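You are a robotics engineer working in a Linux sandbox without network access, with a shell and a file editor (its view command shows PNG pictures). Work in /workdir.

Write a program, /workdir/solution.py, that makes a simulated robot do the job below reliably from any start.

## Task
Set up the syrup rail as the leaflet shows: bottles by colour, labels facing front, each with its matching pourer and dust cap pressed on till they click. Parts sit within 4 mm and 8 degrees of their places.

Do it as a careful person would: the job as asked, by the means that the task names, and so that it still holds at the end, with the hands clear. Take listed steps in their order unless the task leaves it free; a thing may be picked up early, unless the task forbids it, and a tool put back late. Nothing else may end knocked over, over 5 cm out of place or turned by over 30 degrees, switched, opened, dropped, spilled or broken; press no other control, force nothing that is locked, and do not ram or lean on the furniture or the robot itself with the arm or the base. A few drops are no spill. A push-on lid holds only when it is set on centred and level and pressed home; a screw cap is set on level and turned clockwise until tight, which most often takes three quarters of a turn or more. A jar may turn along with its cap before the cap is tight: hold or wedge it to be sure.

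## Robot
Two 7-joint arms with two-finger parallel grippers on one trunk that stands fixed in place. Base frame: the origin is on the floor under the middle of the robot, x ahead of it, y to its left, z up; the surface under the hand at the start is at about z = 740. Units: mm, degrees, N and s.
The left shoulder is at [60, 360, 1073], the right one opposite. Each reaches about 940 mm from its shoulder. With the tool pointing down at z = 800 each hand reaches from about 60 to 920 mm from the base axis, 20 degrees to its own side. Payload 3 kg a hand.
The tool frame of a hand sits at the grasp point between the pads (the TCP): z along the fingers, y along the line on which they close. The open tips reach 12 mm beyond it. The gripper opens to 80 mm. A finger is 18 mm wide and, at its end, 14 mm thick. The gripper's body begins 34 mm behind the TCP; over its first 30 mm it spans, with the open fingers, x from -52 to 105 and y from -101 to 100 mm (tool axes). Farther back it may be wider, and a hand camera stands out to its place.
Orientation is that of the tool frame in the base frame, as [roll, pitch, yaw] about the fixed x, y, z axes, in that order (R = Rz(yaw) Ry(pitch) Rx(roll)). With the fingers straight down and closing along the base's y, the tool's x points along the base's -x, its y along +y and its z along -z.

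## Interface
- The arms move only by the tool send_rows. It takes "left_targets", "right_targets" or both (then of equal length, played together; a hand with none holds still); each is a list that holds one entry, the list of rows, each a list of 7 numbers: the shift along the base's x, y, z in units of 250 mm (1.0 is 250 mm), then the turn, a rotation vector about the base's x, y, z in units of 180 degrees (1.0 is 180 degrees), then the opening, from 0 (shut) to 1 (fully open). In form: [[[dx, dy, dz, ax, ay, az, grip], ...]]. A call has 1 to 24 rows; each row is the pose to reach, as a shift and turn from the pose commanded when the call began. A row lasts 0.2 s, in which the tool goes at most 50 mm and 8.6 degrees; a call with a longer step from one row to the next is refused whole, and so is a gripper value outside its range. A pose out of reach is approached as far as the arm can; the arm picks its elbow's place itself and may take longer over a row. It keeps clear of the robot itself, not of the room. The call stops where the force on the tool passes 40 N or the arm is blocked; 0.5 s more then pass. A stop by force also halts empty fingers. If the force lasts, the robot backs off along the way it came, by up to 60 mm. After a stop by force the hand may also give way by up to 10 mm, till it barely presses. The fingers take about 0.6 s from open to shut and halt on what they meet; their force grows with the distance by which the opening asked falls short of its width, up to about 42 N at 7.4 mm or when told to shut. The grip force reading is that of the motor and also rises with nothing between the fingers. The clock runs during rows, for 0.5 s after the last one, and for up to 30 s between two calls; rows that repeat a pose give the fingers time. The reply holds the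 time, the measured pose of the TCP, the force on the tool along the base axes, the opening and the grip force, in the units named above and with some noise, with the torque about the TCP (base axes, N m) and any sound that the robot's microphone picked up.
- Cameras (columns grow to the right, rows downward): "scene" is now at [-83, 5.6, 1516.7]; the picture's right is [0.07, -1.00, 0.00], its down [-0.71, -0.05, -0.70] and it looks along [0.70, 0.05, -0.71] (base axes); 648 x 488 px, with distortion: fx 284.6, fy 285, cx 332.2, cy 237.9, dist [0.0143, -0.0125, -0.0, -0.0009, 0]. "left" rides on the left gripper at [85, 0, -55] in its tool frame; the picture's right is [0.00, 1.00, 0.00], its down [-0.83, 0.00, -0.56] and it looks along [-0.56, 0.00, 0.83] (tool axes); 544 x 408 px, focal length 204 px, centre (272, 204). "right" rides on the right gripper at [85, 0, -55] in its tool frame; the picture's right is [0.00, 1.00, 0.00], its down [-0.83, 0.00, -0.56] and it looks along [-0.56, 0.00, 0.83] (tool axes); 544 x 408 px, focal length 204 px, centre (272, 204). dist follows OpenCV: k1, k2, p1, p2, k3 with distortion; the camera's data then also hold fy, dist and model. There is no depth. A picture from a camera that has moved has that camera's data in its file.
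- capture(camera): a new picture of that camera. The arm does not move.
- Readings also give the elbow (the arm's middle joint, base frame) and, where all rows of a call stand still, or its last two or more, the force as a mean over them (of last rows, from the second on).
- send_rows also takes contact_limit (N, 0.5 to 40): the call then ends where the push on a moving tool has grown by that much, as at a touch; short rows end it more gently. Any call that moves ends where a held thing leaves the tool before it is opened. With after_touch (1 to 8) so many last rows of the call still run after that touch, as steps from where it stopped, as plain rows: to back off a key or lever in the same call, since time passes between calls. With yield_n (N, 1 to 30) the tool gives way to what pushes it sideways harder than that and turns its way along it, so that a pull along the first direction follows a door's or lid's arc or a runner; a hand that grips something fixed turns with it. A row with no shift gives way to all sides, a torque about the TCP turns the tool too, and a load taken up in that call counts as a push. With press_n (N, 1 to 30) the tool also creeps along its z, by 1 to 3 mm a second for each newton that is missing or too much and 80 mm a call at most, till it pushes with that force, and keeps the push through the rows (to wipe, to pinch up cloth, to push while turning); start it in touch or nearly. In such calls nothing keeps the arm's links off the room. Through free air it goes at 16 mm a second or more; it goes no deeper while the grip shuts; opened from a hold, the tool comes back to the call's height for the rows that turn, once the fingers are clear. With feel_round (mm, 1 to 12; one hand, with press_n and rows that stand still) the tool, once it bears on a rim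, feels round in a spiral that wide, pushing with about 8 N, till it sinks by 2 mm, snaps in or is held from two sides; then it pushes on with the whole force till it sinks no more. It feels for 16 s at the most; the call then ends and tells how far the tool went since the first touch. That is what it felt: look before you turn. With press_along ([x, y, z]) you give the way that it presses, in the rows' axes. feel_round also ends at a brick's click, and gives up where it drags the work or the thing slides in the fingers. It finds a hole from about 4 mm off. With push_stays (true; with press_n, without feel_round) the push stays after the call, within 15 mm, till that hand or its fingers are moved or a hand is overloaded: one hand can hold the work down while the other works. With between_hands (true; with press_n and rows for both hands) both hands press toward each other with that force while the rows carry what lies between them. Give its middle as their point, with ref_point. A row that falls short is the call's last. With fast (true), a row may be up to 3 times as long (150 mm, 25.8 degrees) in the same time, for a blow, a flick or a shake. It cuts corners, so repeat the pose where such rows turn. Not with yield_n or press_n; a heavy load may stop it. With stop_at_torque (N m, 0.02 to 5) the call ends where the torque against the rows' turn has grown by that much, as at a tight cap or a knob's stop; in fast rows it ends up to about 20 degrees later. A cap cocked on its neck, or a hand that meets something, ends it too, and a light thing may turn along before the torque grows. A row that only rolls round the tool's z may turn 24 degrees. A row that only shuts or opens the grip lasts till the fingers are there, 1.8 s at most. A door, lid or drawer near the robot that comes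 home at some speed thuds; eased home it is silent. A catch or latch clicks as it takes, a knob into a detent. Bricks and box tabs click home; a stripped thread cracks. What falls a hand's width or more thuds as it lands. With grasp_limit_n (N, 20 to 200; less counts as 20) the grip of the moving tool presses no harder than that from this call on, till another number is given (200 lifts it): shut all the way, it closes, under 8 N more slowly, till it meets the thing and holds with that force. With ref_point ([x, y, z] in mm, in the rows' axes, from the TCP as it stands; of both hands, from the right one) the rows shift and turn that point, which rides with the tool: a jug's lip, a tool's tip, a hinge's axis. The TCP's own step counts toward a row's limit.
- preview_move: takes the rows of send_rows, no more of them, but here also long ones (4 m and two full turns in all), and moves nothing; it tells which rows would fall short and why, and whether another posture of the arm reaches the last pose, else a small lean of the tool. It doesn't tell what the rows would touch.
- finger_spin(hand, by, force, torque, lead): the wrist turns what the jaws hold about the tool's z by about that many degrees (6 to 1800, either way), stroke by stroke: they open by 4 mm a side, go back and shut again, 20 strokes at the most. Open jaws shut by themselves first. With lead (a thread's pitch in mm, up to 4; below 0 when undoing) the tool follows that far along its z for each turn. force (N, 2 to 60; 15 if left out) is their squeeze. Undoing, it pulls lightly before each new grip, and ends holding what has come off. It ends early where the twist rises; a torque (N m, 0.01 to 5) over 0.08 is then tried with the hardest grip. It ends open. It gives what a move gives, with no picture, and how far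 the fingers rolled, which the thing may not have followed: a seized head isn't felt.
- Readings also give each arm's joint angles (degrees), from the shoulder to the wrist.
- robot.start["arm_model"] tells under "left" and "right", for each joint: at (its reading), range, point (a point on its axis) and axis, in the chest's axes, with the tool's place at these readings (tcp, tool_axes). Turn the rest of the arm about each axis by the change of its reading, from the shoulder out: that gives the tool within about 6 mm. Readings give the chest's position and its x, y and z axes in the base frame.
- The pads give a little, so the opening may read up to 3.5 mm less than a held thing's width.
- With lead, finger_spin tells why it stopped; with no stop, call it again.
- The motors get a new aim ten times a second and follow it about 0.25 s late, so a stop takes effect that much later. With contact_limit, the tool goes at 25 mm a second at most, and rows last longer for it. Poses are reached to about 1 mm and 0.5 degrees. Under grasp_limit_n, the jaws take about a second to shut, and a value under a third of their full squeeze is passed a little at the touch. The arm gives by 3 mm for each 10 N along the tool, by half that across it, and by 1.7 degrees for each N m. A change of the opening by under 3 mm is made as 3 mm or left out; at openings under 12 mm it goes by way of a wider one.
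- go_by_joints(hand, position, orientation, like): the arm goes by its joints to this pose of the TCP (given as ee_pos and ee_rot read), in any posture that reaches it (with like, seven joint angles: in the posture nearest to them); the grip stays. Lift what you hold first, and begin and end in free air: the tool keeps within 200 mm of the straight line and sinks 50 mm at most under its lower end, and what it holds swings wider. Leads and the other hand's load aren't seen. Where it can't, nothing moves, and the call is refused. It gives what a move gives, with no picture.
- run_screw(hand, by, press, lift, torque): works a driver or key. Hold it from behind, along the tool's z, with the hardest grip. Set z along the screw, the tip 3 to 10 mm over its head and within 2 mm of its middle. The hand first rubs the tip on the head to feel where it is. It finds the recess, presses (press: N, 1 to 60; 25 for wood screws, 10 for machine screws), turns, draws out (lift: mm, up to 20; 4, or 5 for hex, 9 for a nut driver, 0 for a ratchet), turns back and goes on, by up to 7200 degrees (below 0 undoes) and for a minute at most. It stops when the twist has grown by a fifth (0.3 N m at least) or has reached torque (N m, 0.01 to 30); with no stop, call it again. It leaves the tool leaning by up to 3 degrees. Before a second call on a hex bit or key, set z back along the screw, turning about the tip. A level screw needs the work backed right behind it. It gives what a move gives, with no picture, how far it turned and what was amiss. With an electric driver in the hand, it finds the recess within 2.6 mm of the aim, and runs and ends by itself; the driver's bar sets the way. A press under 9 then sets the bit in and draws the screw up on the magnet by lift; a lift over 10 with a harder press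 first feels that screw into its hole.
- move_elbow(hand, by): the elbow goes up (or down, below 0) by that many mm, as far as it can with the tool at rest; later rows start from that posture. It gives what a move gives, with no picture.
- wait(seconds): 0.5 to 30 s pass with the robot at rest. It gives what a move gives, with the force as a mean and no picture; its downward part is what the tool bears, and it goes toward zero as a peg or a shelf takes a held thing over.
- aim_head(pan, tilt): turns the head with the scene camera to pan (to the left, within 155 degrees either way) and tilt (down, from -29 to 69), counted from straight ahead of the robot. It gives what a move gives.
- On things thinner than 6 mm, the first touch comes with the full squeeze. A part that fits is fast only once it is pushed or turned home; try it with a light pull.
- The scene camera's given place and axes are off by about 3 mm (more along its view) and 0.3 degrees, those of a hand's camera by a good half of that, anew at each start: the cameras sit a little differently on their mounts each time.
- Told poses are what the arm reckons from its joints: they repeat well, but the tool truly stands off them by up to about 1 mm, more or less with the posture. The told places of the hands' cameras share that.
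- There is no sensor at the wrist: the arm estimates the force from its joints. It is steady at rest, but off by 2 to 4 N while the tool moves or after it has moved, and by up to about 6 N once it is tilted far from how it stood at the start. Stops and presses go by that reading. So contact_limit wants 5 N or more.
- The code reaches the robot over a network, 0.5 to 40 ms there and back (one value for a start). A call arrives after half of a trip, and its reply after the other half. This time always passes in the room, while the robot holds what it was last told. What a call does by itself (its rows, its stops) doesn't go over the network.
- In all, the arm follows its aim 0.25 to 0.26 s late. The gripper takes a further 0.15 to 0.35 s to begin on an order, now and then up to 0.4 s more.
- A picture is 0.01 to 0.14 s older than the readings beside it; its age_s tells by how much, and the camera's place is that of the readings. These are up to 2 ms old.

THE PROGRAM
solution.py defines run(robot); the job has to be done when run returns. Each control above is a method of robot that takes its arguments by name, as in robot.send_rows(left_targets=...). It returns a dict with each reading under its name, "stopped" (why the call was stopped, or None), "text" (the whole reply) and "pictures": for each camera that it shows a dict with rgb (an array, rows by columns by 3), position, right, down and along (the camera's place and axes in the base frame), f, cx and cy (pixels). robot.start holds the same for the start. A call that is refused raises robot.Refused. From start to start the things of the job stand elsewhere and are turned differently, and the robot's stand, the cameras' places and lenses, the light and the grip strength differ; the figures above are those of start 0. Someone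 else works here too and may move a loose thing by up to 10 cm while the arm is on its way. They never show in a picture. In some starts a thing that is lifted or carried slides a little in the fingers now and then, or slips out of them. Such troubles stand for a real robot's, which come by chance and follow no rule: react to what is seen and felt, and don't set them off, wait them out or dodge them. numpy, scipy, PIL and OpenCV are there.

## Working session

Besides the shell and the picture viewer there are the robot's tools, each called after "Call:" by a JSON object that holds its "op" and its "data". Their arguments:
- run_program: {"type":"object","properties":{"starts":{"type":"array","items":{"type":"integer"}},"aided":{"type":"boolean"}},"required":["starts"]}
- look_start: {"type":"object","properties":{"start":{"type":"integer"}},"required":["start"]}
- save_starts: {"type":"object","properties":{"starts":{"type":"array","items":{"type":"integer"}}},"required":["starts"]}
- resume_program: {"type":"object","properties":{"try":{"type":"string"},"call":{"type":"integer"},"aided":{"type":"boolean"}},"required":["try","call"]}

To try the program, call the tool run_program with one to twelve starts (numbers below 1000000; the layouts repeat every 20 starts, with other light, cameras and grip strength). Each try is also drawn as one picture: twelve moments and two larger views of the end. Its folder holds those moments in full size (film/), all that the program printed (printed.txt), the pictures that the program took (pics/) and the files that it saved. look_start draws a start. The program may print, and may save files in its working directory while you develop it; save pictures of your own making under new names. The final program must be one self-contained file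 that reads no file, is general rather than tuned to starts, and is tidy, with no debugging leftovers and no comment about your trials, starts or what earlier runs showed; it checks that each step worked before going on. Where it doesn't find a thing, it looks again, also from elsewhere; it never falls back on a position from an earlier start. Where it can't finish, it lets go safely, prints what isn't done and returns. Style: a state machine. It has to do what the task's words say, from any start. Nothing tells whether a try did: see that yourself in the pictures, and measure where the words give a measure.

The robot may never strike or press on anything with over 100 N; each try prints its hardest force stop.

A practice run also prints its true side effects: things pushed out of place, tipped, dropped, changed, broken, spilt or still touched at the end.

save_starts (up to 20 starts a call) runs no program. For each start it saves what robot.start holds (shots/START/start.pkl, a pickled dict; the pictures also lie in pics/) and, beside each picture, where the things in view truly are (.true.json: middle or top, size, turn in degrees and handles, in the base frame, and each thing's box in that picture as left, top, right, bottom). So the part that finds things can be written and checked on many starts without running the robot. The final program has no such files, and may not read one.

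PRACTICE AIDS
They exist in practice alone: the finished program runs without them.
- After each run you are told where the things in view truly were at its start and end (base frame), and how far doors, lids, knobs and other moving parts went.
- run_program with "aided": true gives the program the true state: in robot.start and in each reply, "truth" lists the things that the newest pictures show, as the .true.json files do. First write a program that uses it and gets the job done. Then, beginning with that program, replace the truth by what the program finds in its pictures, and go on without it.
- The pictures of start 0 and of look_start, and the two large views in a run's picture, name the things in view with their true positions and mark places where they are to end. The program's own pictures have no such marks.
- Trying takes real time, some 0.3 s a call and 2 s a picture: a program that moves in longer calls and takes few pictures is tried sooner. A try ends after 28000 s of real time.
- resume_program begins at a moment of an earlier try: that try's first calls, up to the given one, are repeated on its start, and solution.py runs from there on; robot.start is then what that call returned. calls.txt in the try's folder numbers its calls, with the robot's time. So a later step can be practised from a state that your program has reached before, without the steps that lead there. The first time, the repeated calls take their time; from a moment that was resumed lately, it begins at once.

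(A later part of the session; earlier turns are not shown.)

View /workdir/v/a.png

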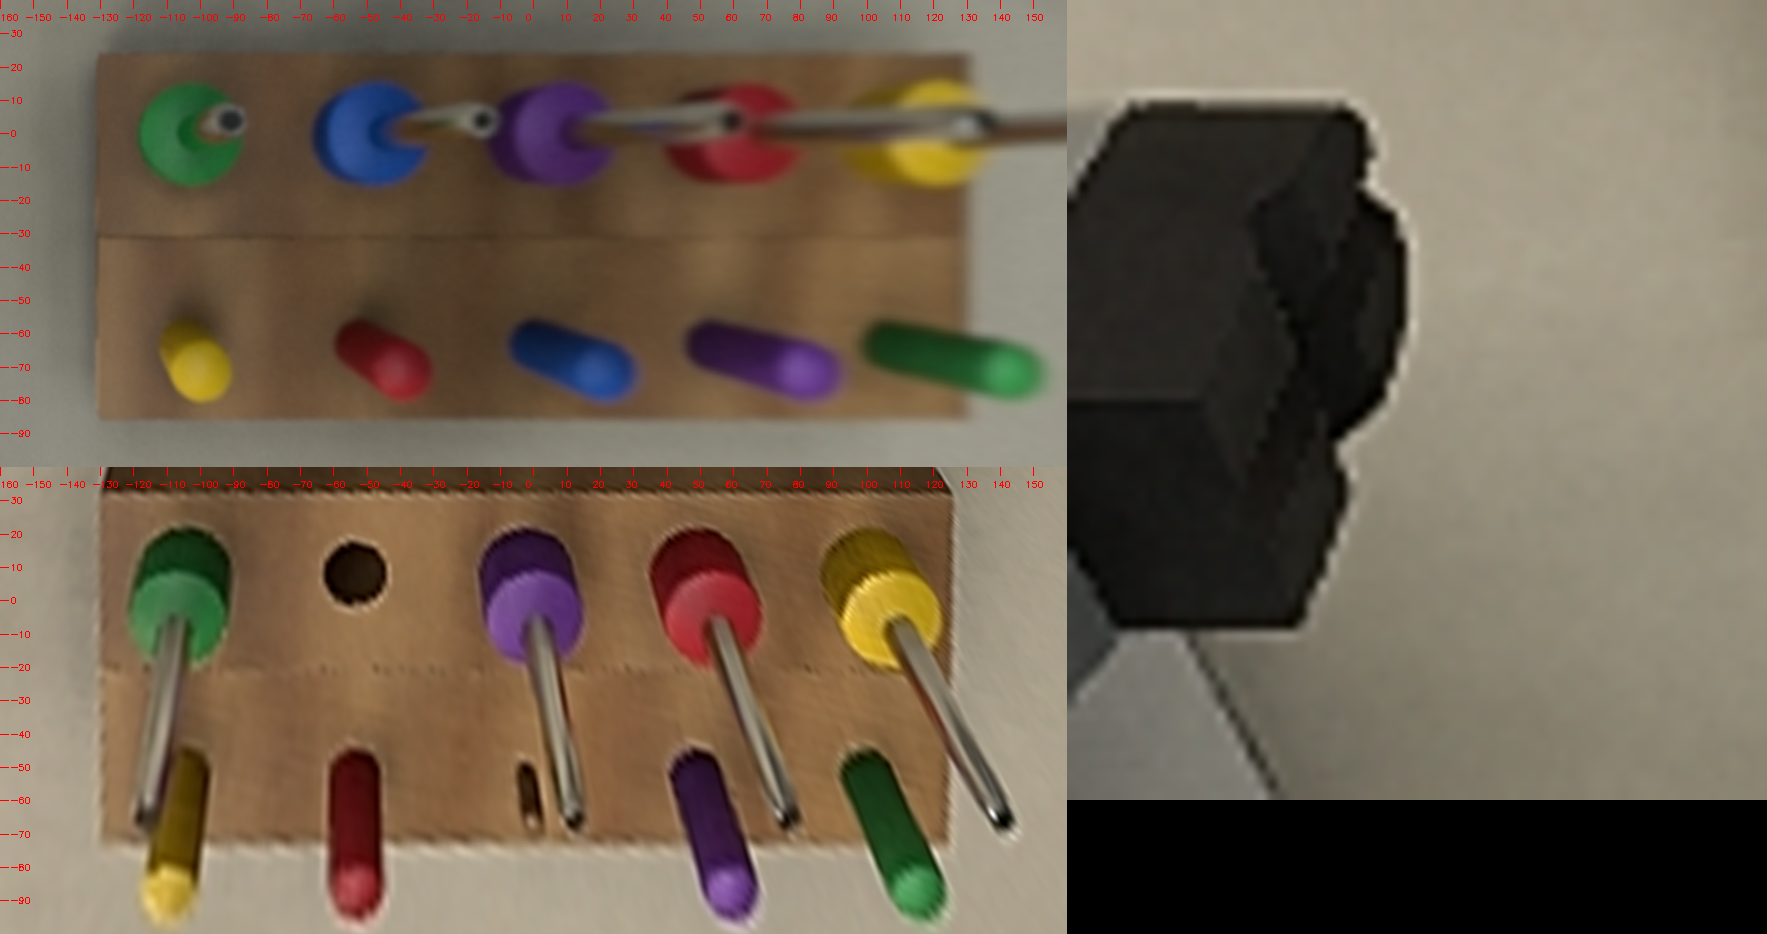

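```bash
cd /workdir; mkdir -p src; cat > src/a_world.py <<'EOF'
"""Sets up the syrup rail: bottles, then pourers, then dust caps, as the leaflet shows.

Lengths are in mm and angles in degrees, in the base frame. A tool pose is
[x, y, z, azimuth, tilt]: the fingers always close along a level line, the hand camera
looks toward the azimuth, and the fingers lean that way by the tilt.
"""
import enum
import itertools
import math
from dataclasses import dataclass

import cv2
import numpy as np
from scipy import ndimage
from scipy.spatial.transform import Rotation

# --------------------------------------------------------------------------------------
# The things on the table
# --------------------------------------------------------------------------------------

TABLE_Z = 740.0
UP = np.array([0.0, 0.0, 1.0])
COLOURS = ("red", "green", "yellow", "blue", "purple")
KINDS = ("bottle", "pourer", "cap")  # in the order of the leaflet's steps

RAIL_SIZE = (360.0, 76.0, 44.0)
RAIL_FLOOR = 6.0
POCKET_RADIUS = 28.0
POCKETS = (-140.0, -70.0, 0.0, 70.0, 140.0)
TRAY_SIZE = (260.0, 110.0, 24.0)
TRAY_SLOTS = (-104.0, -52.0, 0.0, 52.0, 104.0)
LEAFLET_WIDTH, LEAFLET_LEAN, LEAFLET_FOOT, LEAFLET_TOP = 420.0, 150.0, 5.0, 266.0


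@dataclass(frozen=True)
class Shape:
    """A turned part. Heights count from the face that it rests on."""
    outline: tuple      # (height, radius) from bottom to top
    grip_height: float  # where the TCP goes on its axis
    width: float        # what the fingers close on
    opening: float      # finger gap on the way to it
    entry: float        # how far above its seat it first meets what it goes into


SHAPES = {
    "bottle": Shape(((0, 26), (114, 26), (142, 14), (168, 14)), 157, 27, 54, 38),
    "pourer": Shape(((-18.5, 8), (0, 8), (0, 14.5), (11, 14.5), (14, 4), (50, 4)), 17.5, 29, 44, 18.5),
    "cap": Shape(((0, 8), (22, 8), (26, 3)), 17.5, 16, 34, 17),
}
SEAT_HEIGHT = {"pourer": 168.0, "cap": 33.0}  # above the base of the part below


def unit(vector):
    return vector / np.linalg.norm(vector, axis=-1, keepdims=True)


def wrap(angle):
    return (angle + 180.0) % 360.0 - 180.0


def heading(angle):
    """The level unit vector(s) that point toward an azimuth."""
    a = np.radians(angle)
    return np.stack([np.cos(a), np.sin(a), np.zeros_like(a)], -1)


def bearing(vector):
    return np.degrees(np.arctan2(vector[..., 1], vector[..., 0]))


def spin(angle):
    return np.stack([heading(angle), heading(angle + 90.0), UP], -1)


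def tool_axes(azimuth, tilt):
    """Rotation matrices whose columns are the tool's x, y and z."""
    azimuth, tilt = np.broadcast_arrays(np.asarray(azimuth, float), np.radians(tilt))
    z = heading(azimuth) * np.sin(tilt)[..., None] - UP * np.cos(tilt)[..., None]
    y = heading(azimuth + 90.0)
    return np.stack([np.cross(y, z), y, z], -1)


def spread(start, end, step):
    return np.linspace(start, end, int(math.ceil(np.linalg.norm(np.subtract(end, start)) / step)) + 1)


def ring(height, radius, count):
    return heading(np.arange(count) * 360.0 / count) * radius + UP * height


def skin_of(outline):
    """Points that cover a turned surface and its top."""
    line = np.array(outline + ((outline[-1][0], 0),), float)
    levels = np.vstack([spread(a, b, 8.0) for a, b in zip(line, line[1:])])
    return np.vstack([ring(h, r, max(6, int(r))) for h, r in np.unique(levels, axis=0)])


SKINS = {kind: skin_of(shape.outline) for kind, shape in SHAPES.items()}


@dataclass(eq=False)
class Part:
    """A bottle, pourer or cap. The frame's z is its axis, and x is where a label faces."""
    kind: str
    colour: str
    base: np.ndarray = None
    frame: np.ndarray = None
    label_known: bool = False
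    done: bool = False
    tries: int = 0

    def __str__(self):
        return f"{self.colour} {self.kind}"

    @property
    def shape(self):
        return SHAPES[self.kind]

    @property
    def axis(self):
        return self.frame[:, 2]

    @property
    def upright(self):
        return self.axis[2] > math.cos(math.radians(25))

    @property
    def facing(self):
        return float(bearing(self.frame[:, 0]))

    def at(self, height):
        return self.base + height * self.axis

    def moved(self, base, frame):
        return Part(self.kind, self.colour, np.array(base, float), frame, self.label_known)

    def skin(self):
        return SKINS[self.kind] @ self.frame.T + self.base


@dataclass(eq=False)
class Block:
    """The rail or the tray: a box on the table. The rail's tags are on its -y side."""
    size: tuple
    place: np.ndarray  # x, y, yaw

    def points(self, local):
        return np.asarray(local, float) @ spin(self.place[2]).T + [*self.place[:2], TABLE_Z]

    def local(self, points):
        return (points - np.array([*self.place[:2], TABLE_Z])) @ spin(self.place[2])

    def corners(self):
        x, y, z = self.size
        return self.points(list(itertools.product((-x / 2, x / 2), (-y / 2, y / 2), (0, z))))

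    def skin(self):
        x, y, z = self.size
        grid = np.array(list(itertools.product(
            spread(-x / 2, x / 2, 10), spread(-y / 2, y / 2, 10), spread(0, z, 12))))
        outside = (abs(grid[:, 0]) == x / 2) | (abs(grid[:, 1]) == y / 2) | (grid[:, 2] == z)
        return self.points(grid[outside])


class Leaflet(Block):
    """A sheet that leans back toward its +x; its place is the middle of the lower edge."""

    def __init__(self, place):
        super().__init__((LEAFLET_LEAN, LEAFLET_WIDTH, LEAFLET_TOP), place)

    def corners(self):
        return self.points([(x, side * LEAFLET_WIDTH / 2, z) for side in (-1, 1)
                            for x, z in ((0, LEAFLET_FOOT), (LEAFLET_LEAN, LEAFLET_TOP))])

    def skin(self):
        a, b, c, _ = self.corners()
        return (spread(a, b, 14)[:, None] + spread(0 * a, c - a, 14)).reshape(-1, 3)


class World:
    """What is known about the table."""

    def __init__(self):
        self.parts = {(kind, colour): Part(kind, colour) for kind in KINDS for colour in COLOURS}
        self.rail = self.tray = self.leaflet = None
        self.pockets = {}     # colour: place along the rail
        self.tray_holes = []  # in the tray's axes

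    def things(self):
        blocks = [block for block in (self.rail, self.tray, self.leaflet) if block]
        return blocks + [part for part in self.parts.values() if part.base is not None]

    @property
    def front(self):
        return self.rail.place[2] - 90.0

    def below(self, part):
        """What a part is set into or onto."""
        if part.kind == "bottle":
            return self.rail
        return self.parts[KINDS[KINDS.index(part.kind) - 1], part.colour]

    def seat(self, part):
        """The part as it is to end up."""
        if part.kind == "bottle":
            base = self.rail.points((self.pockets[part.colour], 0, RAIL_FLOOR))
        else:
            base = self.below(part).at(SEAT_HEIGHT[part.kind])
        return part.moved(base, spin(self.front))


EOF
cat > src/b_arm.py <<'EOF'
# --------------------------------------------------------------------------------------
# The arms
# --------------------------------------------------------------------------------------

FULL_GAP = 80.0
CAMERA_PLACE = np.array([85.0, 0.0, -55.0])
# Boxes in the tool's axes, mirrored in y: x from, x to, y from, y to, z from, z to.
HAND_BOXES = np.array([
    (-20, 20, -102, 102, -42, -34), (-26, 26, -103, 103, -60, -42), (-32, 32, -105, 105, -125, -60),
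    (-55, -31, -17, 17, -83, -42), (31, 76, -8, 8, -100, -66), (75, 112, -17, 17, -84, -45),
    (-46, 46, -46, 46, -260, -100), (-45, 45, -93, 93, -162, -110)], float)
# The same for a finger, with y counted from the face of its pad.
FINGER_BOXES = np.array([
    (-9, 9, 0, 14, -9, 12), (-10, 10, 8, 26, -20, -9), (-11, 11, 7, 26, -34, -20)], float)
WRIST_RADIUS, WRIST_HALF_LENGTH, FOREARM_RADIUS = 62.0, 60.0, 88.0


class Hitch(Exception):
    """A step did not go as it should."""


def gripper_boxes(gap):
    return np.vstack([FINGER_BOXES + np.array([0, 0, 1, 1, 0, 0]) * gap / 2, HAND_BOXES])


def box_corners(boxes):
    return np.array([list(itertools.product(b[:2], b[2:4], b[4:])) for b in boxes])


def segment_distance(points, a, b):
    share = np.clip((points - a) @ (b - a) / ((b - a) @ (b - a)), 0, 1)
    return np.linalg.norm(points - a - share[:, None] * (b - a), axis=1)


def line_of_poses(start, end, step, turn_step):
    """Evenly spaced poses after start, up to end."""
    change = np.subtract(end, start)
    count = max(1, math.ceil(max(np.linalg.norm(change[:3]) / step, np.hypot(*change[3:]) / turn_step)))
    return np.linspace(start, end, count + 1)[1:]


def path_of_poses(corners, step, turn_step):
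    return np.vstack([line_of_poses(a, b, step, turn_step) for a, b in zip(corners, corners[1:])])


def raised(pose, by):
    return pose + np.array([0, 0, by, 0, 0])


class Kinematics:
    """Joint angles for tool poses, from the arm's own model, with the elbow kept high."""

    PREFERENCE = np.array([0.0, 0.0, 30.0, 0.0, 3.0, 0.0, 0.0])
    STRAIGHT_ELBOW = 40.0

    def __init__(self, model, chest_place, chest_axes, tool):
        self.at = np.array(model["at"])
        self.range = np.array(model["range"])
        self.range[3, 0] = self.STRAIGHT_ELBOW
        self.points = np.array(model["point"]) @ chest_axes + chest_place
        self.axes = unit(np.array(model["axis"]) @ chest_axes)
        self.tcp = np.array(model["tcp"]) @ chest_axes + chest_place
        self.tool = tool
        self.shoulder = self.points[1]
        self.sense = -np.sign(self.axes[0, 2])  # the two arms are mirror images

    def forward(self, angles):
        """TCPs, tool axes, and each joint's point and axis, for many postures."""
        turn = np.tile(np.eye(3), (len(angles), 1, 1))
        shift = np.zeros((len(angles), 3))
        points, axes = [], []
        for joint, change in enumerate((angles - self.at).T):
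            axis, point = turn @ self.axes[joint], turn @ self.points[joint] + shift
            step = Rotation.from_rotvec(axis * change[:, None], degrees=True).as_matrix()
            turn, shift = step @ turn, np.einsum("nij,nj->ni", step, shift - point) + point
            points.append(point)
            axes.append(axis)
        return turn @ self.tcp + shift, turn @ self.tool, np.stack(points, 1), np.stack(axes, 1)

    def twist(self, poses):
        """Roughly the last joint's angle."""
        return self.sense * (poses[..., 3] - bearing(poses[..., :3] - self.shoulder))

    def within_twist(self, poses):
        """The same poses, with each azimuth counted the way round that the wrist can turn."""
        poses, middle = np.array(poses, float), self.range[6].mean()
        twist = self.twist(poses)
        poses[..., 3] += self.sense * (wrap(twist - middle) + middle - twist)
        return poses

    def solve(self, poses):
        """For each pose: the room left to the joints' ends (below 0: out of reach), joint points and axes."""
        goal_axes = tool_axes(poses[:, 3], poses[:, 4])
        rest = np.tile([0.0, 25.0, 0.0, 105.0, 0.0, 45.0, 0.0], (len(poses), 1))
        rest[:, 0] = -self.sense * bearing(poses[:, :3] - self.shoulder)
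        rest[:, 6] = self.twist(poses)
        angles = rest.copy()
        for _ in range(30):
            tcp, tool, points, axes = self.forward(angles)
            turn = Rotation.from_matrix(goal_axes @ tool.transpose(0, 2, 1)).as_rotvec()
            error = np.hstack([poses[:, :3] - tcp, 200.0 * turn])
            slope = np.concatenate([np.cross(axes, tcp[:, None] - points), 200.0 * axes], 2)
            pull = np.einsum("njk,nk->nj", slope, error) + self.PREFERENCE * np.radians(rest - angles)
            damping = np.diag(self.PREFERENCE + 60.0)
            step = np.linalg.solve(slope @ slope.transpose(0, 2, 1) + damping, pull[..., None])[..., 0]
            angles += np.degrees(step / np.maximum(1.0, abs(step).max(1, keepdims=True) / 0.35))
            angles[:, 3] = np.maximum(angles[:, 3], self.STRAIGHT_ELBOW - 5.0)
        room = np.minimum(angles - self.range[:, 0], self.range[:, 1] - angles)
        room -= [8.0, 8.0, 8.0, 0.0, 8.0, 8.0, 8.0]
        return np.where(np.linalg.norm(error, axis=1) < 2.0, room.min(1), -1.0), points, axes


class Arm:
    """One arm: its readings, the pose that it was last told, and what it holds."""

    ROWS_PER_CALL = 24

    def __init__(self, robot, side):
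        self.robot, self.side = robot, side
        self.held = self.held_base = self.held_frame = None
        self.read(robot.start)
        self.kinematics = Kinematics(robot.start["arm_model"][side], np.array(robot.start["chest position"]),
                                     np.array(robot.start["chest axes"]), self.axes)
        self.grip = 1.0
        self.aim_place, self.aim_axes = self.place, self.axes
        self.camera_shift = np.zeros(3)
        outward = self.kinematics.sense
        self.park_pose = np.array([400.0, outward * 560.0, 1160.0, 0.0, 0.0])

    def read(self, reply):
        self.place = np.array(reply[f"{self.side}_ee_pos"])
        self.axes = Rotation.from_euler("xyz", reply[f"{self.side}_ee_rot"], degrees=True).as_matrix()
        self.force = np.array(reply[f"{self.side}_ft_force"])
        self.angles = np.array(reply[f"{self.side}_joint angles"])
        self.gap = reply[f"{self.side}_finger_gap"]
        self.heard = " ".join(line for line in reply["text"].splitlines() if line.startswith("heard"))
        if self.held:
            self.held.base = self.place + self.axes @ self.held_base
            self.held.frame = self.axes @ self.held_frame

    @property
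    def pose(self):
        azimuth = bearing(self.axes[:, 1]) - 90.0
        tilt = math.degrees(math.atan2(self.axes[:, 2] @ heading(azimuth), -self.axes[2, 2]))
        pose = np.array([*self.place, azimuth, tilt])
        off = self.angles[6] - self.kinematics.twist(pose)
        pose[3] += self.kinematics.sense * (off - wrap(off))
        return pose

    def hold(self, part):
        """Notes how a part lies in the hand; from now on it rides with the tool."""
        self.held = part
        self.held_base = self.axes.T @ (part.base - self.place)
        self.held_frame = self.axes.T @ part.frame

    def pose_to_bring(self, base, azimuth):
        """The tool pose at which the held part stands upright on a given point."""
        tilt = math.degrees(math.atan2(-self.held_frame[0, 2], -self.held_frame[2, 2]))
        return np.array([*(base - tool_axes(azimuth, tilt) @ self.held_base), azimuth, tilt])

    def rows(self, poses):
        turns = Rotation.from_matrix(tool_axes(poses[:, 3], poses[:, 4]) @ self.aim_axes.T)
        shifts = (poses[:, :3] - self.aim_place) / 250.0
        grips = np.full((len(poses), 1), self.grip)
        return np.hstack([shifts, turns.as_rotvec() / math.pi, grips]).tolist()

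    def send(self, rows, **options):
        reply = self.robot.send_rows(**{f"{self.side}_targets": [rows]}, **options)
        self.read(reply)
        return reply

    def follow(self, corners, step=35.0, turn_step=7.0, **options):
        """Moves in straight lines through poses. Returns why it was stopped, or None."""
        poses = path_of_poses([self.pose, *corners], step, turn_step)
        poses = np.vstack([poses, poses[-1]])
        for first in range(0, len(poses), self.ROWS_PER_CALL):
            part = poses[first:first + self.ROWS_PER_CALL]
            stopped = self.send(self.rows(part), **options)["stopped"]
            self.aim_place, self.aim_axes = part[-1, :3], tool_axes(*part[-1, 3:])
            off_turn = Rotation.from_matrix(self.axes @ self.aim_axes.T).magnitude()
            if stopped or np.linalg.norm(self.place - self.aim_place) > 2.0 or off_turn > math.radians(1.0):
                self.aim_place, self.aim_axes = self.place, self.axes
            else:
                self.aim_place = self.aim_place + 0.25 * (self.place - self.aim_place)
            if stopped:
                return stopped
        return None

    def move(self, *corners, **options):
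        """Moves through free air and makes sure of arriving."""
        for _ in range(3):
            stopped = self.follow(corners, **options)
            if stopped:
                raise Hitch(f"the {self.side} arm was stopped: {stopped}")
            off = self.pose - corners[-1]
            if np.linalg.norm(off[:3]) < 2.0 and np.hypot(wrap(off[3]), off[4]) < 1.0:
                return
            corners = corners[-1:]
        raise Hitch(f"the {self.side} arm fell short")

    def lower(self, pose, step=2.0, limit=5.5):
        """Goes gently to a pose. Returns whether it touched something on the way."""
        return self.follow([pose], step=step, contact_limit=limit) is not None

    def set_gap(self, gap):
        self.grip = min(1.0, gap / FULL_GAP)
        self.send([[0.0] * 6 + [self.grip]] * 3)

    def press(self, force):
        """Pushes straight down. Returns whether something clicked."""
        self.send([[0.0] * 6 + [self.grip]] * 8, press_n=force, press_along=[0.0, 0.0, -1.0])
        return "snap" in self.heard or "click" in self.heard

    def can_follow(self, corners):
        poses = path_of_poses([self.pose, *corners], 150.0, 40.0)
        reply = self.robot.preview_move(**{f"{self.side}_targets": [self.rows(poses[:self.ROWS_PER_CALL])]})
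        return "fall short" not in reply["text"]


EOF
cat > src/c_plan.py <<'EOF'
# --------------------------------------------------------------------------------------
# Planning: where the hand fits, which grasp serves both ends of a transfer, which way to go
# --------------------------------------------------------------------------------------

GRASP_SPINS = np.arange(0.0, 360.0, 15.0)
GRASP_TILTS = np.array([0.0, -15.0, -25.0, -35.0, -45.0, 15.0, 25.0, 35.0])
LYING_TILTS = np.array([-55.0, -65.0, -75.0, -90.0, 50.0, 60.0])
LIFT = {"bottle": 55.0, "pourer": 45.0, "cap": 45.0}
LEAST_CLEARANCE, TRAVEL_CLEARANCE = 1.5, 22.0
RELAY_COST = 70.0


class Obstacles:
    """The things on the table as points, to be held against the hand, the arm and the load."""

    def __init__(self, things):
        self.points = np.vstack([thing.skin() for thing in things])
        self.low = np.concatenate([np.full(len(thing.skin()), isinstance(thing, Block)
                                           and not isinstance(thing, Leaflet)) for thing in things])

    def distances(self, pose, gap, joints, joint_axes):
        """How far each point is from the hand and the arm, and the hand from the table."""
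        axes, boxes = tool_axes(pose[3], pose[4]), gripper_boxes(gap)
        local = (self.points - pose[:3]) @ axes
        local[:, 1] = abs(local[:, 1])
        near = (abs(local[:, 0] - 30) < 125) & (local[:, 1] < 145) & (local[:, 2] < 55)
        outside = np.maximum(boxes[:, 0::2] - local[near, None], local[near, None] - boxes[:, 1::2])
        distance = np.full(len(local), 40.0)
        distance[near] = outside.max(2).min(1)
        elbow, wrist, across = joints[3], joints[5], joint_axes[5] * WRIST_HALF_LENGTH
        forearm_end = wrist + 100.0 * unit(elbow - wrist)
        high = self.points[:, 2] > min(wrist[2], elbow[2]) - 170.0
        links = np.minimum(segment_distance(self.points[high], wrist - across, wrist + across) - WRIST_RADIUS,
                           segment_distance(self.points[high], forearm_end, elbow) - FOREARM_RADIUS)
        distance[high] = np.minimum(distance[high], links)
        lowest = min((box_corners(boxes) @ axes[2]).min() + pose[2], wrist[2] - abs(across[2]) - WRIST_RADIUS)
        return distance, lowest - TABLE_Z

    def load_clearance(self, part):
        offset = self.points - part.base
        height = offset @ part.axis
        radius = np.linalg.norm(offset - height[:, None] * part.axis, axis=1)
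        heights, radii = np.array(part.shape.outline).T
        beyond = np.maximum(heights[0] - height, height - heights[-1])
        ends = part.base[2] + heights[[0, -1]] * part.axis[2] - radii.max() * np.hypot(*part.axis[:2])
        return min(np.maximum(radius - radii.max(), beyond).min(), ends.min() - TABLE_Z)

    def sight_clearance(self, eye, target):
        return segment_distance(self.points[~self.low], eye, target + 25.0 * unit(eye - target)).min()


@dataclass
class Transfer:
    arm: Arm
    pick: np.ndarray   # the tool pose at which the part is grasped
    goal: Part         # the part as it is to be set down
    azimuth: float     # of the tool as it sets the part down
    final: bool        # whether that is its seat, or a stop on the way
    cost: float


class Planner:
    def __init__(self, world, arms):
        self.world, self.arms = world, arms

    def obstacles(self, *but):
        return Obstacles([thing for thing in self.world.things() if thing not in but])

    def pose_costs(self, arm, poses, gap, lift, obstacles, target):
        """How awkward each pose is; infinite where the hand can't get there from above."""
        poses = arm.kinematics.within_twist(poses)
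        room, joints, joint_axes = arm.kinematics.solve(np.vstack([poses, raised(poses, lift)]))
        room = room.reshape(2, -1).min(0)
        costs = np.full(len(poses), np.inf)
        for i in np.flatnonzero(room > 0):
            pose = poses[i]
            distance, over_table = obstacles.distances(pose, gap, joints[i], joint_axes[i])
            if min(distance.min(), over_table) < LEAST_CLEARANCE:
                continue
            eye = pose[:3] + tool_axes(pose[3], pose[4]) @ CAMERA_PLACE + UP * lift / 2
            costs[i] = (0.4 * abs(pose[4]) + 0.5 * max(pose[4], 0.0) + 0.6 * max(0.0, 25.0 - room[i])
                        + 2.5 * max(0.0, 14.0 - distance[~obstacles.low].min())
                        + 0.5 * max(0.0, 16.0 - obstacles.sight_clearance(eye, target))
                        + 0.02 * abs(arm.kinematics.twist(pose)))
        return costs, poses

    def standing_grasps(self, arm, part, tilts, obstacles):
        """Costs and poses of the grasps of an upright part, by tilt and by spin from its x."""
        point = part.at(part.shape.grip_height)
        if np.linalg.norm(point - arm.kinematics.shoulder) > 1000.0:
            return np.full((len(tilts), len(GRASP_SPINS)), np.inf), None
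        poses = [(*point, part.facing + turn, tilt) for tilt in tilts for turn in GRASP_SPINS]
        costs, poses = self.pose_costs(arm, poses, part.shape.opening, LIFT[part.kind], obstacles, point)
        return costs.reshape(len(tilts), -1), poses.reshape(len(tilts), -1, 5)

    def stops(self, part):
        """Places where a part can be set down on the way, to be taken anew."""
        world = self.world
        others = [p for p in world.parts.values() if p is not part and p.base is not None]
        if part.kind == "pourer":
            holes = world.tray.points(world.tray_holes)
            return [hole for hole in holes if all(np.linalg.norm(p.base - hole) > 25 for p in others)]
        taken = np.vstack([thing.skin() for thing in world.things() if thing is not part])[:, :2]
        spots = np.array(list(itertools.product(range(400, 780, 25), range(-250, 520, 25), [TABLE_Z])))
        free = np.array([np.linalg.norm(taken - spot[:2], axis=1).min() for spot in spots])
        way = segment_distance(spots, part.base, world.seat(part).base + UP)
        reach = np.array([np.linalg.norm(spots[:, :2] - arm.kinematics.shoulder[:2], axis=1) for arm in self.arms])
        reach = reach.min(0) if part.kind == "bottle" else reach.max(0)
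        merit = 3.0 * np.minimum(free, 110.0) - 0.3 * way - abs(reach - 640.0)
        chosen = []
        for i in np.argsort(-merit):
            if free[i] > 60.0 and len(chosen) < 3 and all(np.linalg.norm(spots[i] - c) > 80 for c in chosen):
                chosen.append(spots[i])
        return chosen

    def transfers(self, part):
        """Ways to move a part toward its seat, the best first."""
        obstacles, seat = self.obstacles(part), self.world.seat(part)
        at_seat = self.obstacles(part, *([] if part.kind == "bottle" else [self.world.below(part)]))
        keyed = part.kind == "bottle"
        picks = {arm: self.standing_grasps(arm, part, GRASP_TILTS, obstacles) for arm in self.arms}
        puts = {arm: self.standing_grasps(arm, seat, GRASP_TILTS, at_seat)[0] for arm in self.arms}
        found = []

        def consider(arm, costs, goal, final):
            """costs[tilt, spin at the pick, spin at the put]"""
            for tilt, layer in enumerate(costs):
                for first, second in zip(*np.unravel_index(np.argsort(layer, axis=None)[:3], layer.shape)):
                    if np.isfinite(layer[first, second]):
                        target = goal(first, second)
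                        azimuth = seat.facing + GRASP_SPINS[second] if final else GRASP_SPINS[second]
                        found.append(Transfer(arm, picks[arm][1][tilt, first], target, azimuth, final,
                                              layer[first, second]))

        same_spin = np.where(np.eye(len(GRASP_SPINS)), 0.0, np.inf if keyed else 0.0)
        for arm in self.arms:
            consider(arm, picks[arm][0][:, :, None] + puts[arm][:, None, :] + same_spin, lambda *_: seat, True)
        if min((transfer.cost for transfer in found), default=np.inf) > RELAY_COST:
            for base in self.stops(part):
                there = {arm: self.standing_grasps(arm, part.moved(base, np.eye(3)), GRASP_TILTS, obstacles)[0]
                         for arm in self.arms}
                # The cost of going on from the stop, for each way that the part may face there.
                onward = np.array([min((np.roll(there[arm], -turn, 1)[:, :, None] + puts[arm][:, None, :]
                                        + same_spin).min() for arm in self.arms) for turn in range(len(GRASP_SPINS))])
                index = np.arange(len(GRASP_SPINS))
                onward = onward[(index[None, :] - index[:, None]) % len(index)] + RELAY_COST / 2
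                for arm in self.arms:
                    consider(arm, picks[arm][0][:, :, None] + there[arm][:, None, :] + onward,
                             lambda first, second: part.moved(base, spin(GRASP_SPINS[second] - GRASP_SPINS[first])),
                             False)
        return sorted(found, key=lambda transfer: transfer.cost)

    def route(self, arm, start, goal, gap, load=None):
        """Corners of a way up, across and down that is clear and in reach, or None.

        load is the carried part with its base and frame in the tool's axes.
        """
        kinematics = arm.kinematics
        goal = kinematics.within_twist(goal)
        obstacles = self.obstacles(*([load[0]] if load else []))
        hub = (start + goal) / 2
        hub[:2] = kinematics.shoulder[:2] + 620.0 * unit(hub[:2] - kinematics.shoulder[:2])
        lowest = max(start[2], goal[2])
        for height, detour in itertools.product(np.arange(lowest, max(lowest, 1200.0) + 1, 20.0), (False, True)):
            corners = [start, hub, goal] if detour else [start, goal]
            corners = [np.array([*c[:2], height, *c[3:]]) for c in corners]
            poses = np.vstack([corners[0], path_of_poses(corners, 15.0, 6.0)])
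            room, joints, joint_axes = kinematics.solve(poses)
            if room[1:].min() < -0.5:
                continue
            # Near its ends the way may come as close to things as the ends themselves do.
            swept = np.r_[0, np.cumsum(np.linalg.norm(np.diff(poses, axis=0) * [1, 1, 1, 2, 2], axis=1))]
            needed = np.minimum(TRAVEL_CLEARANCE, 6.0 + 0.4 * np.minimum(swept, swept[-1] - swept))
            if all(self.clearance(obstacles, *place, gap, load) >= need
                   for *place, need in zip(poses, joints, joint_axes, needed)):
                corners = [start, *corners, goal]
                return [b for a, b in zip(corners, corners[1:]) if abs(b - a).max() > 0.5] or [goal]
        return None

    @staticmethod
    def clearance(obstacles, pose, joints, joint_axes, gap, load):
        distance, over_table = obstacles.distances(pose, gap, joints, joint_axes)
        least = min(distance.min(), over_table)
        if load:
            part, base, frame = load
            axes = tool_axes(pose[3], pose[4])
            least = min(least, obstacles.load_clearance(part.moved(pose[:3] + axes @ base, axes @ frame)))
        return least


EOF
cat > dev/simplan.py <<'EOF'
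import sys,pickle,glob,json,time
exec(open('src/a_world.py').read()+open('src/b_arm.py').read()+open('src/c_plan.py').read())
np.set_printoptions(precision=0,suppress=True)
NAMES={'red':'grenadine','green':'mint','yellow':'banana','blue':'curacao','purple':'violet'}
class FakeRobot: pass
def load(s):
    rb=FakeRobot(); rb.start=pickle.load(open(f'shots/{s}/start.pkl','rb'))
    th={}
    for f in glob.glob(f'shots/{s}/pics/*.true.json'):
        for t in json.load(open(f))['things']: th[t['name']]=t
    w=World()
    r=th['syrup rail']; w.rail=Block(RAIL_SIZE,np.array([*r['centre'][:2],r['yaw']]))
    w.pockets=dict(zip(COLOURS,POCKETS))
    for c in COLOURS:
        t=th[f'small {NAMES[c]} bottle']; p=w.parts['bottle',c]; p.base=np.array([*t['centre'][:2],740.]); p.frame=spin(t['yaw']-90)
        for k,n in (('pourer','pourer'),('cap','dust cap')):
            t=th[f'{c} {n}']; p=w.parts[k,c]; p.base=np.array([*t['centre'][:2],764.]); p.frame=np.eye(3)
    m=np.mean([p.base for p in w.parts.values() if p.kind!='bottle'],0)
    w.tray=Block(TRAY_SIZE,np.array([*m[:2],t['yaw']+90]))
    w.tray_holes=w.tray.local(np.array([w.parts['pourer',c].base for c in COLOURS]))
    x=w.tray.corners()[:,0].max()+30
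    w.leaflet=Leaflet(np.array([x,m[1]-100,0]))
    return rb,w
if __name__=='__main__':
  for s in map(int,sys.argv[1:]):
    rb,w=load(s); arms=[Arm(rb,'left'),Arm(rb,'right')]; pl=Planner(w,arms)
    t0=time.time(); out=[]
    for kind in KINDS:
        todo=[w.parts[kind,c] for c in COLOURS]
        while todo:
            todo.sort(key=lambda p:-min(np.linalg.norm(w.seat(p).base-a.kinematics.shoulder) for a in (arms[:1] if kind=='bottle' else arms[1:])))
            for p in todo:
                tr=pl.transfers(p)
                ok=None
                for n,t in enumerate(tr[:12]):
                    A=tool_axes(*t.pick[3:]); lb=A.T@(p.base-t.pick[:3]); lf=A.T@p.frame
                    put=np.array([*(t.goal.base-tool_axes(t.azimuth,t.pick[4])@lb),t.azimuth,t.pick[4]])
                    rt=pl.route(t.arm,raised(t.pick,LIFT[kind]),raised(put,LIFT[kind]),p.shape.width,(p,lb,lf))
                    if rt: ok=t; break
                if ok: break
                out.append(f'[{p} none/{len(tr)}]')
            else: out.append('FAIL'); break
            out.append(f"{p.colour[:3]}:{t.arm.side[0]}{t.pick[4]:.0f}/c{t.cost:.0f}/h{max(c[2] for c in rt):.0f}{'' if t.final else '*RELAY'}{'' if not n else '#%d'%n}")
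            p.base,p.frame=t.goal.base,t.goal.frame
            if t.final: todo.remove(p)
        out.append('\n    ')
    print(s,' '.join(out),'%.0fs'%(time.time()-t0),flush=True)
EOF
export OMP_NUM_THREADS=1; (python3 dev/simplan.py 0 1 2 3 4 5 6 7 8 9 > v/p0.txt 2>&1 & python3 dev/simplan.py 10 11 12 13 14 15 16 17 18 19 > v/p1.txt 2>&1; wait); cat v/p0.txt v/p1.txt
```

```text
0 red:l-25/c33/h978 gre:l-15/c17/h978 yel:l0/c9/h978 blu:r0/c1/h978 pur:l0/c3/h978 
     red:l25/c89/h976 gre:l-15/c20/h976 yel:r0/c3/h976 blu:r0/c4/h976 pur:l0/c0/h976 
     red:l-25/c42/h1010 gre:r-15/c19/h1010 yel:l0/c0/h1010 blu:r0/c0/h1010 pur:r0/c0/h1010 
     10s
1 red:l-35/c41/h978 gre:l-25/c41/h1058#4 yel:l0/c10/h978 blu:r0/c0/h978 pur:l0/c2/h1058 
     [red pourer none/0] gre:l-25/c38/h976 red:r0/c182/h886*RELAY red:l35/c132/h1036 yel:r-15/c27/h976 blu:r0/c8/h976 pur:r0/c1/h976 
     red:r0/c74/h846*RELAY red:l-35/c39/h1010 gre:r-25/c43/h1010 yel:r-15/c15/h1010 blu:r0/c0/h1010 pur:r0/c0/h1010 
     13s
2 pur:l0/c3/h1058 blu:l0/c2/h978 yel:l-15/c17/h978 gre:l0/c2/h1098 red:l0/c2/h978 
     red:r0/c14/h976 gre:l0/c9/h976 yel:r0/c1/h976 blu:l0/c5/h976 pur:r0/c1/h976 
     red:r0/c7/h1010 gre:r0/c0/h1010 yel:r0/c0/h1010 blu:r0/c0/h1010 pur:r0/c0/h1010 
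     10s
3 red:l0/c4/h978 gre:l0/c2/h978 yel:l0/c3/h978 blu:l0/c8/h978 pur:l0/c4/h978 
     pur:l0/c11/h976 blu:l0/c4/h976 yel:r-15/c28/h976 gre:l0/c0/h976 red:r0/c3/h976 
     pur:l-25/c36/h1010 blu:l-15/c18/h1010 yel:l0/c0/h1010 gre:r-15/c16/h1010 red:r0/c4/h1010 
     9s
4 pur:l0/c2/h1098 blu:l0/c4/h978 yel:l0/c1/h1098 gre:l0/c3/h1058 red:l0/c3/h1098 
     pur:l0/c11/h976 blu:l0/c3/h976 yel:l0/c3/h996 gre:l0/c0/h976 red:l0/c0/h1016 
     pur:l0/c0/h1010 blu:l0/c0/h1010 yel:l0/c0/h1010 gre:l0/c0/h1010 red:r0/c0/h1010 
     11s
5 pur:l-15/c17/h1098#3 blu:l0/c2/h978 [yellow bottle none/2] gre:l0/c3/h1098 yel:l-25/c64/h1072*RELAY yel:r0/c0/h978 red:l0/c3/h1098 
     pur:r-15/c50/h976 blu:r0/c4/h976 yel:r0/c3/h976 gre:r0/c1/h976 red:r0/c1/h976 
     pur:r-15/c28/h1010 blu:r0/c6/h1010 yel:r0/c0/h1010 gre:r0/c0/h1010 red:r0/c0/h1010 
     12s
6 red:l0/c1/h978 gre:l0/c1/h1098 yel:l0/c2/h978 blu:l0/c2/h978 pur:l0/c3/h978 
     red:l0/c21/h976 gre:l0/c8/h976 yel:r0/c14/h976 blu:r0/c5/h976 pur:l0/c1/h976 
     red:l0/c4/h1010 gre:r-15/c19/h1010 yel:l0/c0/h1010 blu:l0/c0/h1010 pur:r0/c0/h1010 
     9s
7 pur:l-15/c16/h1098#3 blu:l0/c1/h978 yel:l-35/c45/h978 gre:l0/c2/h1098 red:l0/c1/h978 
     red:r-15/c41/h976 gre:r0/c7/h976 yel:r0/c3/h976 blu:r0/c12/h976 pur:r0/c1/h976 
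     red:r-15/c18/h1010 gre:r0/c8/h1010 yel:r0/c0/h1010 blu:r0/c0/h1010 pur:r0/c0/h1010 
     9s
8 pur:l-25/c33/h978 blu:l-15/c22/h978 yel:l0/c12/h978 gre:l0/c1/h978 red:l0/c1/h978 
     red:r25/c89/h976 gre:l0/c5/h976 yel:r15/c30/h976 blu:r0/c11/h976 pur:r0/c2/h976 
     red:l-15/c19/h1010 gre:r-25/c24/h1010 yel:l0/c9/h1010 blu:r0/c10/h1010 pur:r0/c3/h1010 
     7s
9 pur:l0/c1/h1098 blu:l0/c3/h978 yel:l0/c2/h1098 gre:l0/c3/h1098 red:l0/c2/h1098 
     pur:l0/c12/h976 blu:l0/c9/h976 yel:l0/c5/h976 gre:l0/c0/h976 red:l0/c0/h1016 
     pur:l0/c1/h1010 blu:l0/c1/h1010 yel:l0/c1/h1010 gre:r0/c0/h1010 red:r0/c0/h1010 
     9s
10 pur:l0/c1/h1098 blu:l0/c1/h978 yel:l0/c7/h978 gre:l0/c2/h1098 red:l0/c1/h978 
     [red pourer none/0] gre:l0/c8/h976 red:r0/c64/h886*RELAY red:l0/c9/h1036 yel:r-15/c16/h976 blu:l0/c9/h976 pur:r0/c0/h976 
     red:l0/c6/h1010 gre:r-25/c24/h1010 yel:l0/c0/h1010 blu:r0/c2/h1010 pur:r0/c0/h1010 
     12s
11 pur:l0/c0/h978 blu:r0/c1/h978 yel:l0/c2/h978 gre:l0/c2/h1098 red:l0/c1/h978 
     red:l0/c16/h976 gre:l0/c5/h976 yel:r0/c1/h976 blu:l0/c7/h976 pur:l0/c0/h976 
     red:l0/c1/h1010 gre:r0/c10/h1010 yel:l0/c0/h1010 blu:r0/c0/h1010 pur:r0/c0/h1010 
     11s
12 pur:l0/c0/h978 blu:l0/c5/h1098 yel:l-15/c26/h978 gre:l0/c1/h978 red:l0/c1/h978 
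     red:l0/c22/h976 gre:l0/c4/h976 yel:r-15/c20/h976 blu:r0/c3/h976 pur:l0/c1/h976 
     red:l0/c1/h1010 gre:r-25/c30/h1010 yel:l0/c0/h1010 blu:r0/c1/h1010 pur:r0/c0/h1010 
     9s
13 red:l0/c2/h978 gre:l0/c1/h978 yel:l-15/c30/h1058 blu:l0/c1/h978 pur:l0/c2/h1078 
     red:l0/c11/h976 gre:l0/c3/h976 yel:r0/c1/h976 blu:r0/c3/h976 pur:l0/c0/h996 
     red:l0/c0/h1010 gre:r0/c1/h1010 yel:l0/c0/h1010 blu:r0/c0/h1010 pur:r0/c0/h1010 
     10s
14 pur:l-15/c17/h1098#3 blu:r0/c2/h978 yel:l0/c11/h978 gre:l0/c6/h978 red:l0/c1/h978 
     red:r25/c93/h976 gre:r-15/c24/h976 yel:r0/c1/h976 blu:r0/c12/h976 pur:r0/c1/h976 
     red:r-25/c28/h1010 gre:r-15/c18/h1010 yel:r0/c1/h1010 blu:r0/c0/h1010 pur:r0/c0/h1010 
     10s
15 red:l0/c4/h978 gre:l0/c2/h978 yel:l0/c3/h978 blu:l0/c3/h978 pur:l0/c3/h978 
     pur:l0/c15/h976 blu:l0/c4/h976 yel:r-15/c18/h976 gre:l0/c1/h976 red:r0/c0/h976 
     pur:l-25/c30/h1010 blu:l-15/c15/h1010 yel:l0/c0/h1010 gre:r0/c10/h1010 red:l0/c0/h1010 
     9s
16 pur:l-25/c27/h1058 blu:l-15/c17/h1098#2 yel:l0/c2/h978 gre:l0/c3/h978 red:l0/c1/h978 
     pur:l15/c56/h976 blu:l0/c12/h976 yel:l0/c7/h976 gre:l0/c0/h976 red:l0/c0/h976 
     pur:l-25/c35/h1010 blu:l0/c10/h1010 yel:l0/c1/h1010 gre:l0/c9/h1010 red:l0/c0/h1010 
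     9s
17 pur:l-15/c15/h1098#3 blu:l0/c3/h978 yel:l0/c3/h1098 gre:l-15/c20/h1098 red:l0/c2/h1098 
     pur:l0/c21/h976 blu:l0/c4/h976 yel:l0/c15/h976 gre:l0/c0/h976 red:l0/c0/h976 
     pur:l-15/c18/h1010 blu:l0/c4/h1010 yel:l0/c1/h1010 gre:r-15/c15/h1010 red:r0/c0/h1010 
     10s
18 red:l-15/c18/h978#3 gre:l0/c1/h978 yel:l0/c14/h978 blu:r0/c0/h978 pur:l0/c1/h1058 
     red:l15/c44/h976 gre:l0/c3/h976 yel:r0/c1/h976 blu:l0/c5/h976 pur:l0/c0/h976 
     red:l-15/c17/h1010 gre:r-15/c17/h1010 yel:r0/c0/h1010 blu:r0/c0/h1010 pur:r0/c0/h1010 
     9s
19 pur:l0/c3/h1038 blu:r0/c0/h978 yel:l-15/c22/h978 gre:l0/c2/h978 red:l0/c1/h978 
     red:r-15/c50/h976 gre:l0/c6/h976 yel:r0/c1/h976 blu:r0/c7/h976 pur:r0/c1/h976 
     red:r-25/c26/h1010 gre:r-15/c15/h1010 yel:r0/c0/h1010 blu:r0/c0/h1010 pur:r0/c0/h1010 
     7s
```

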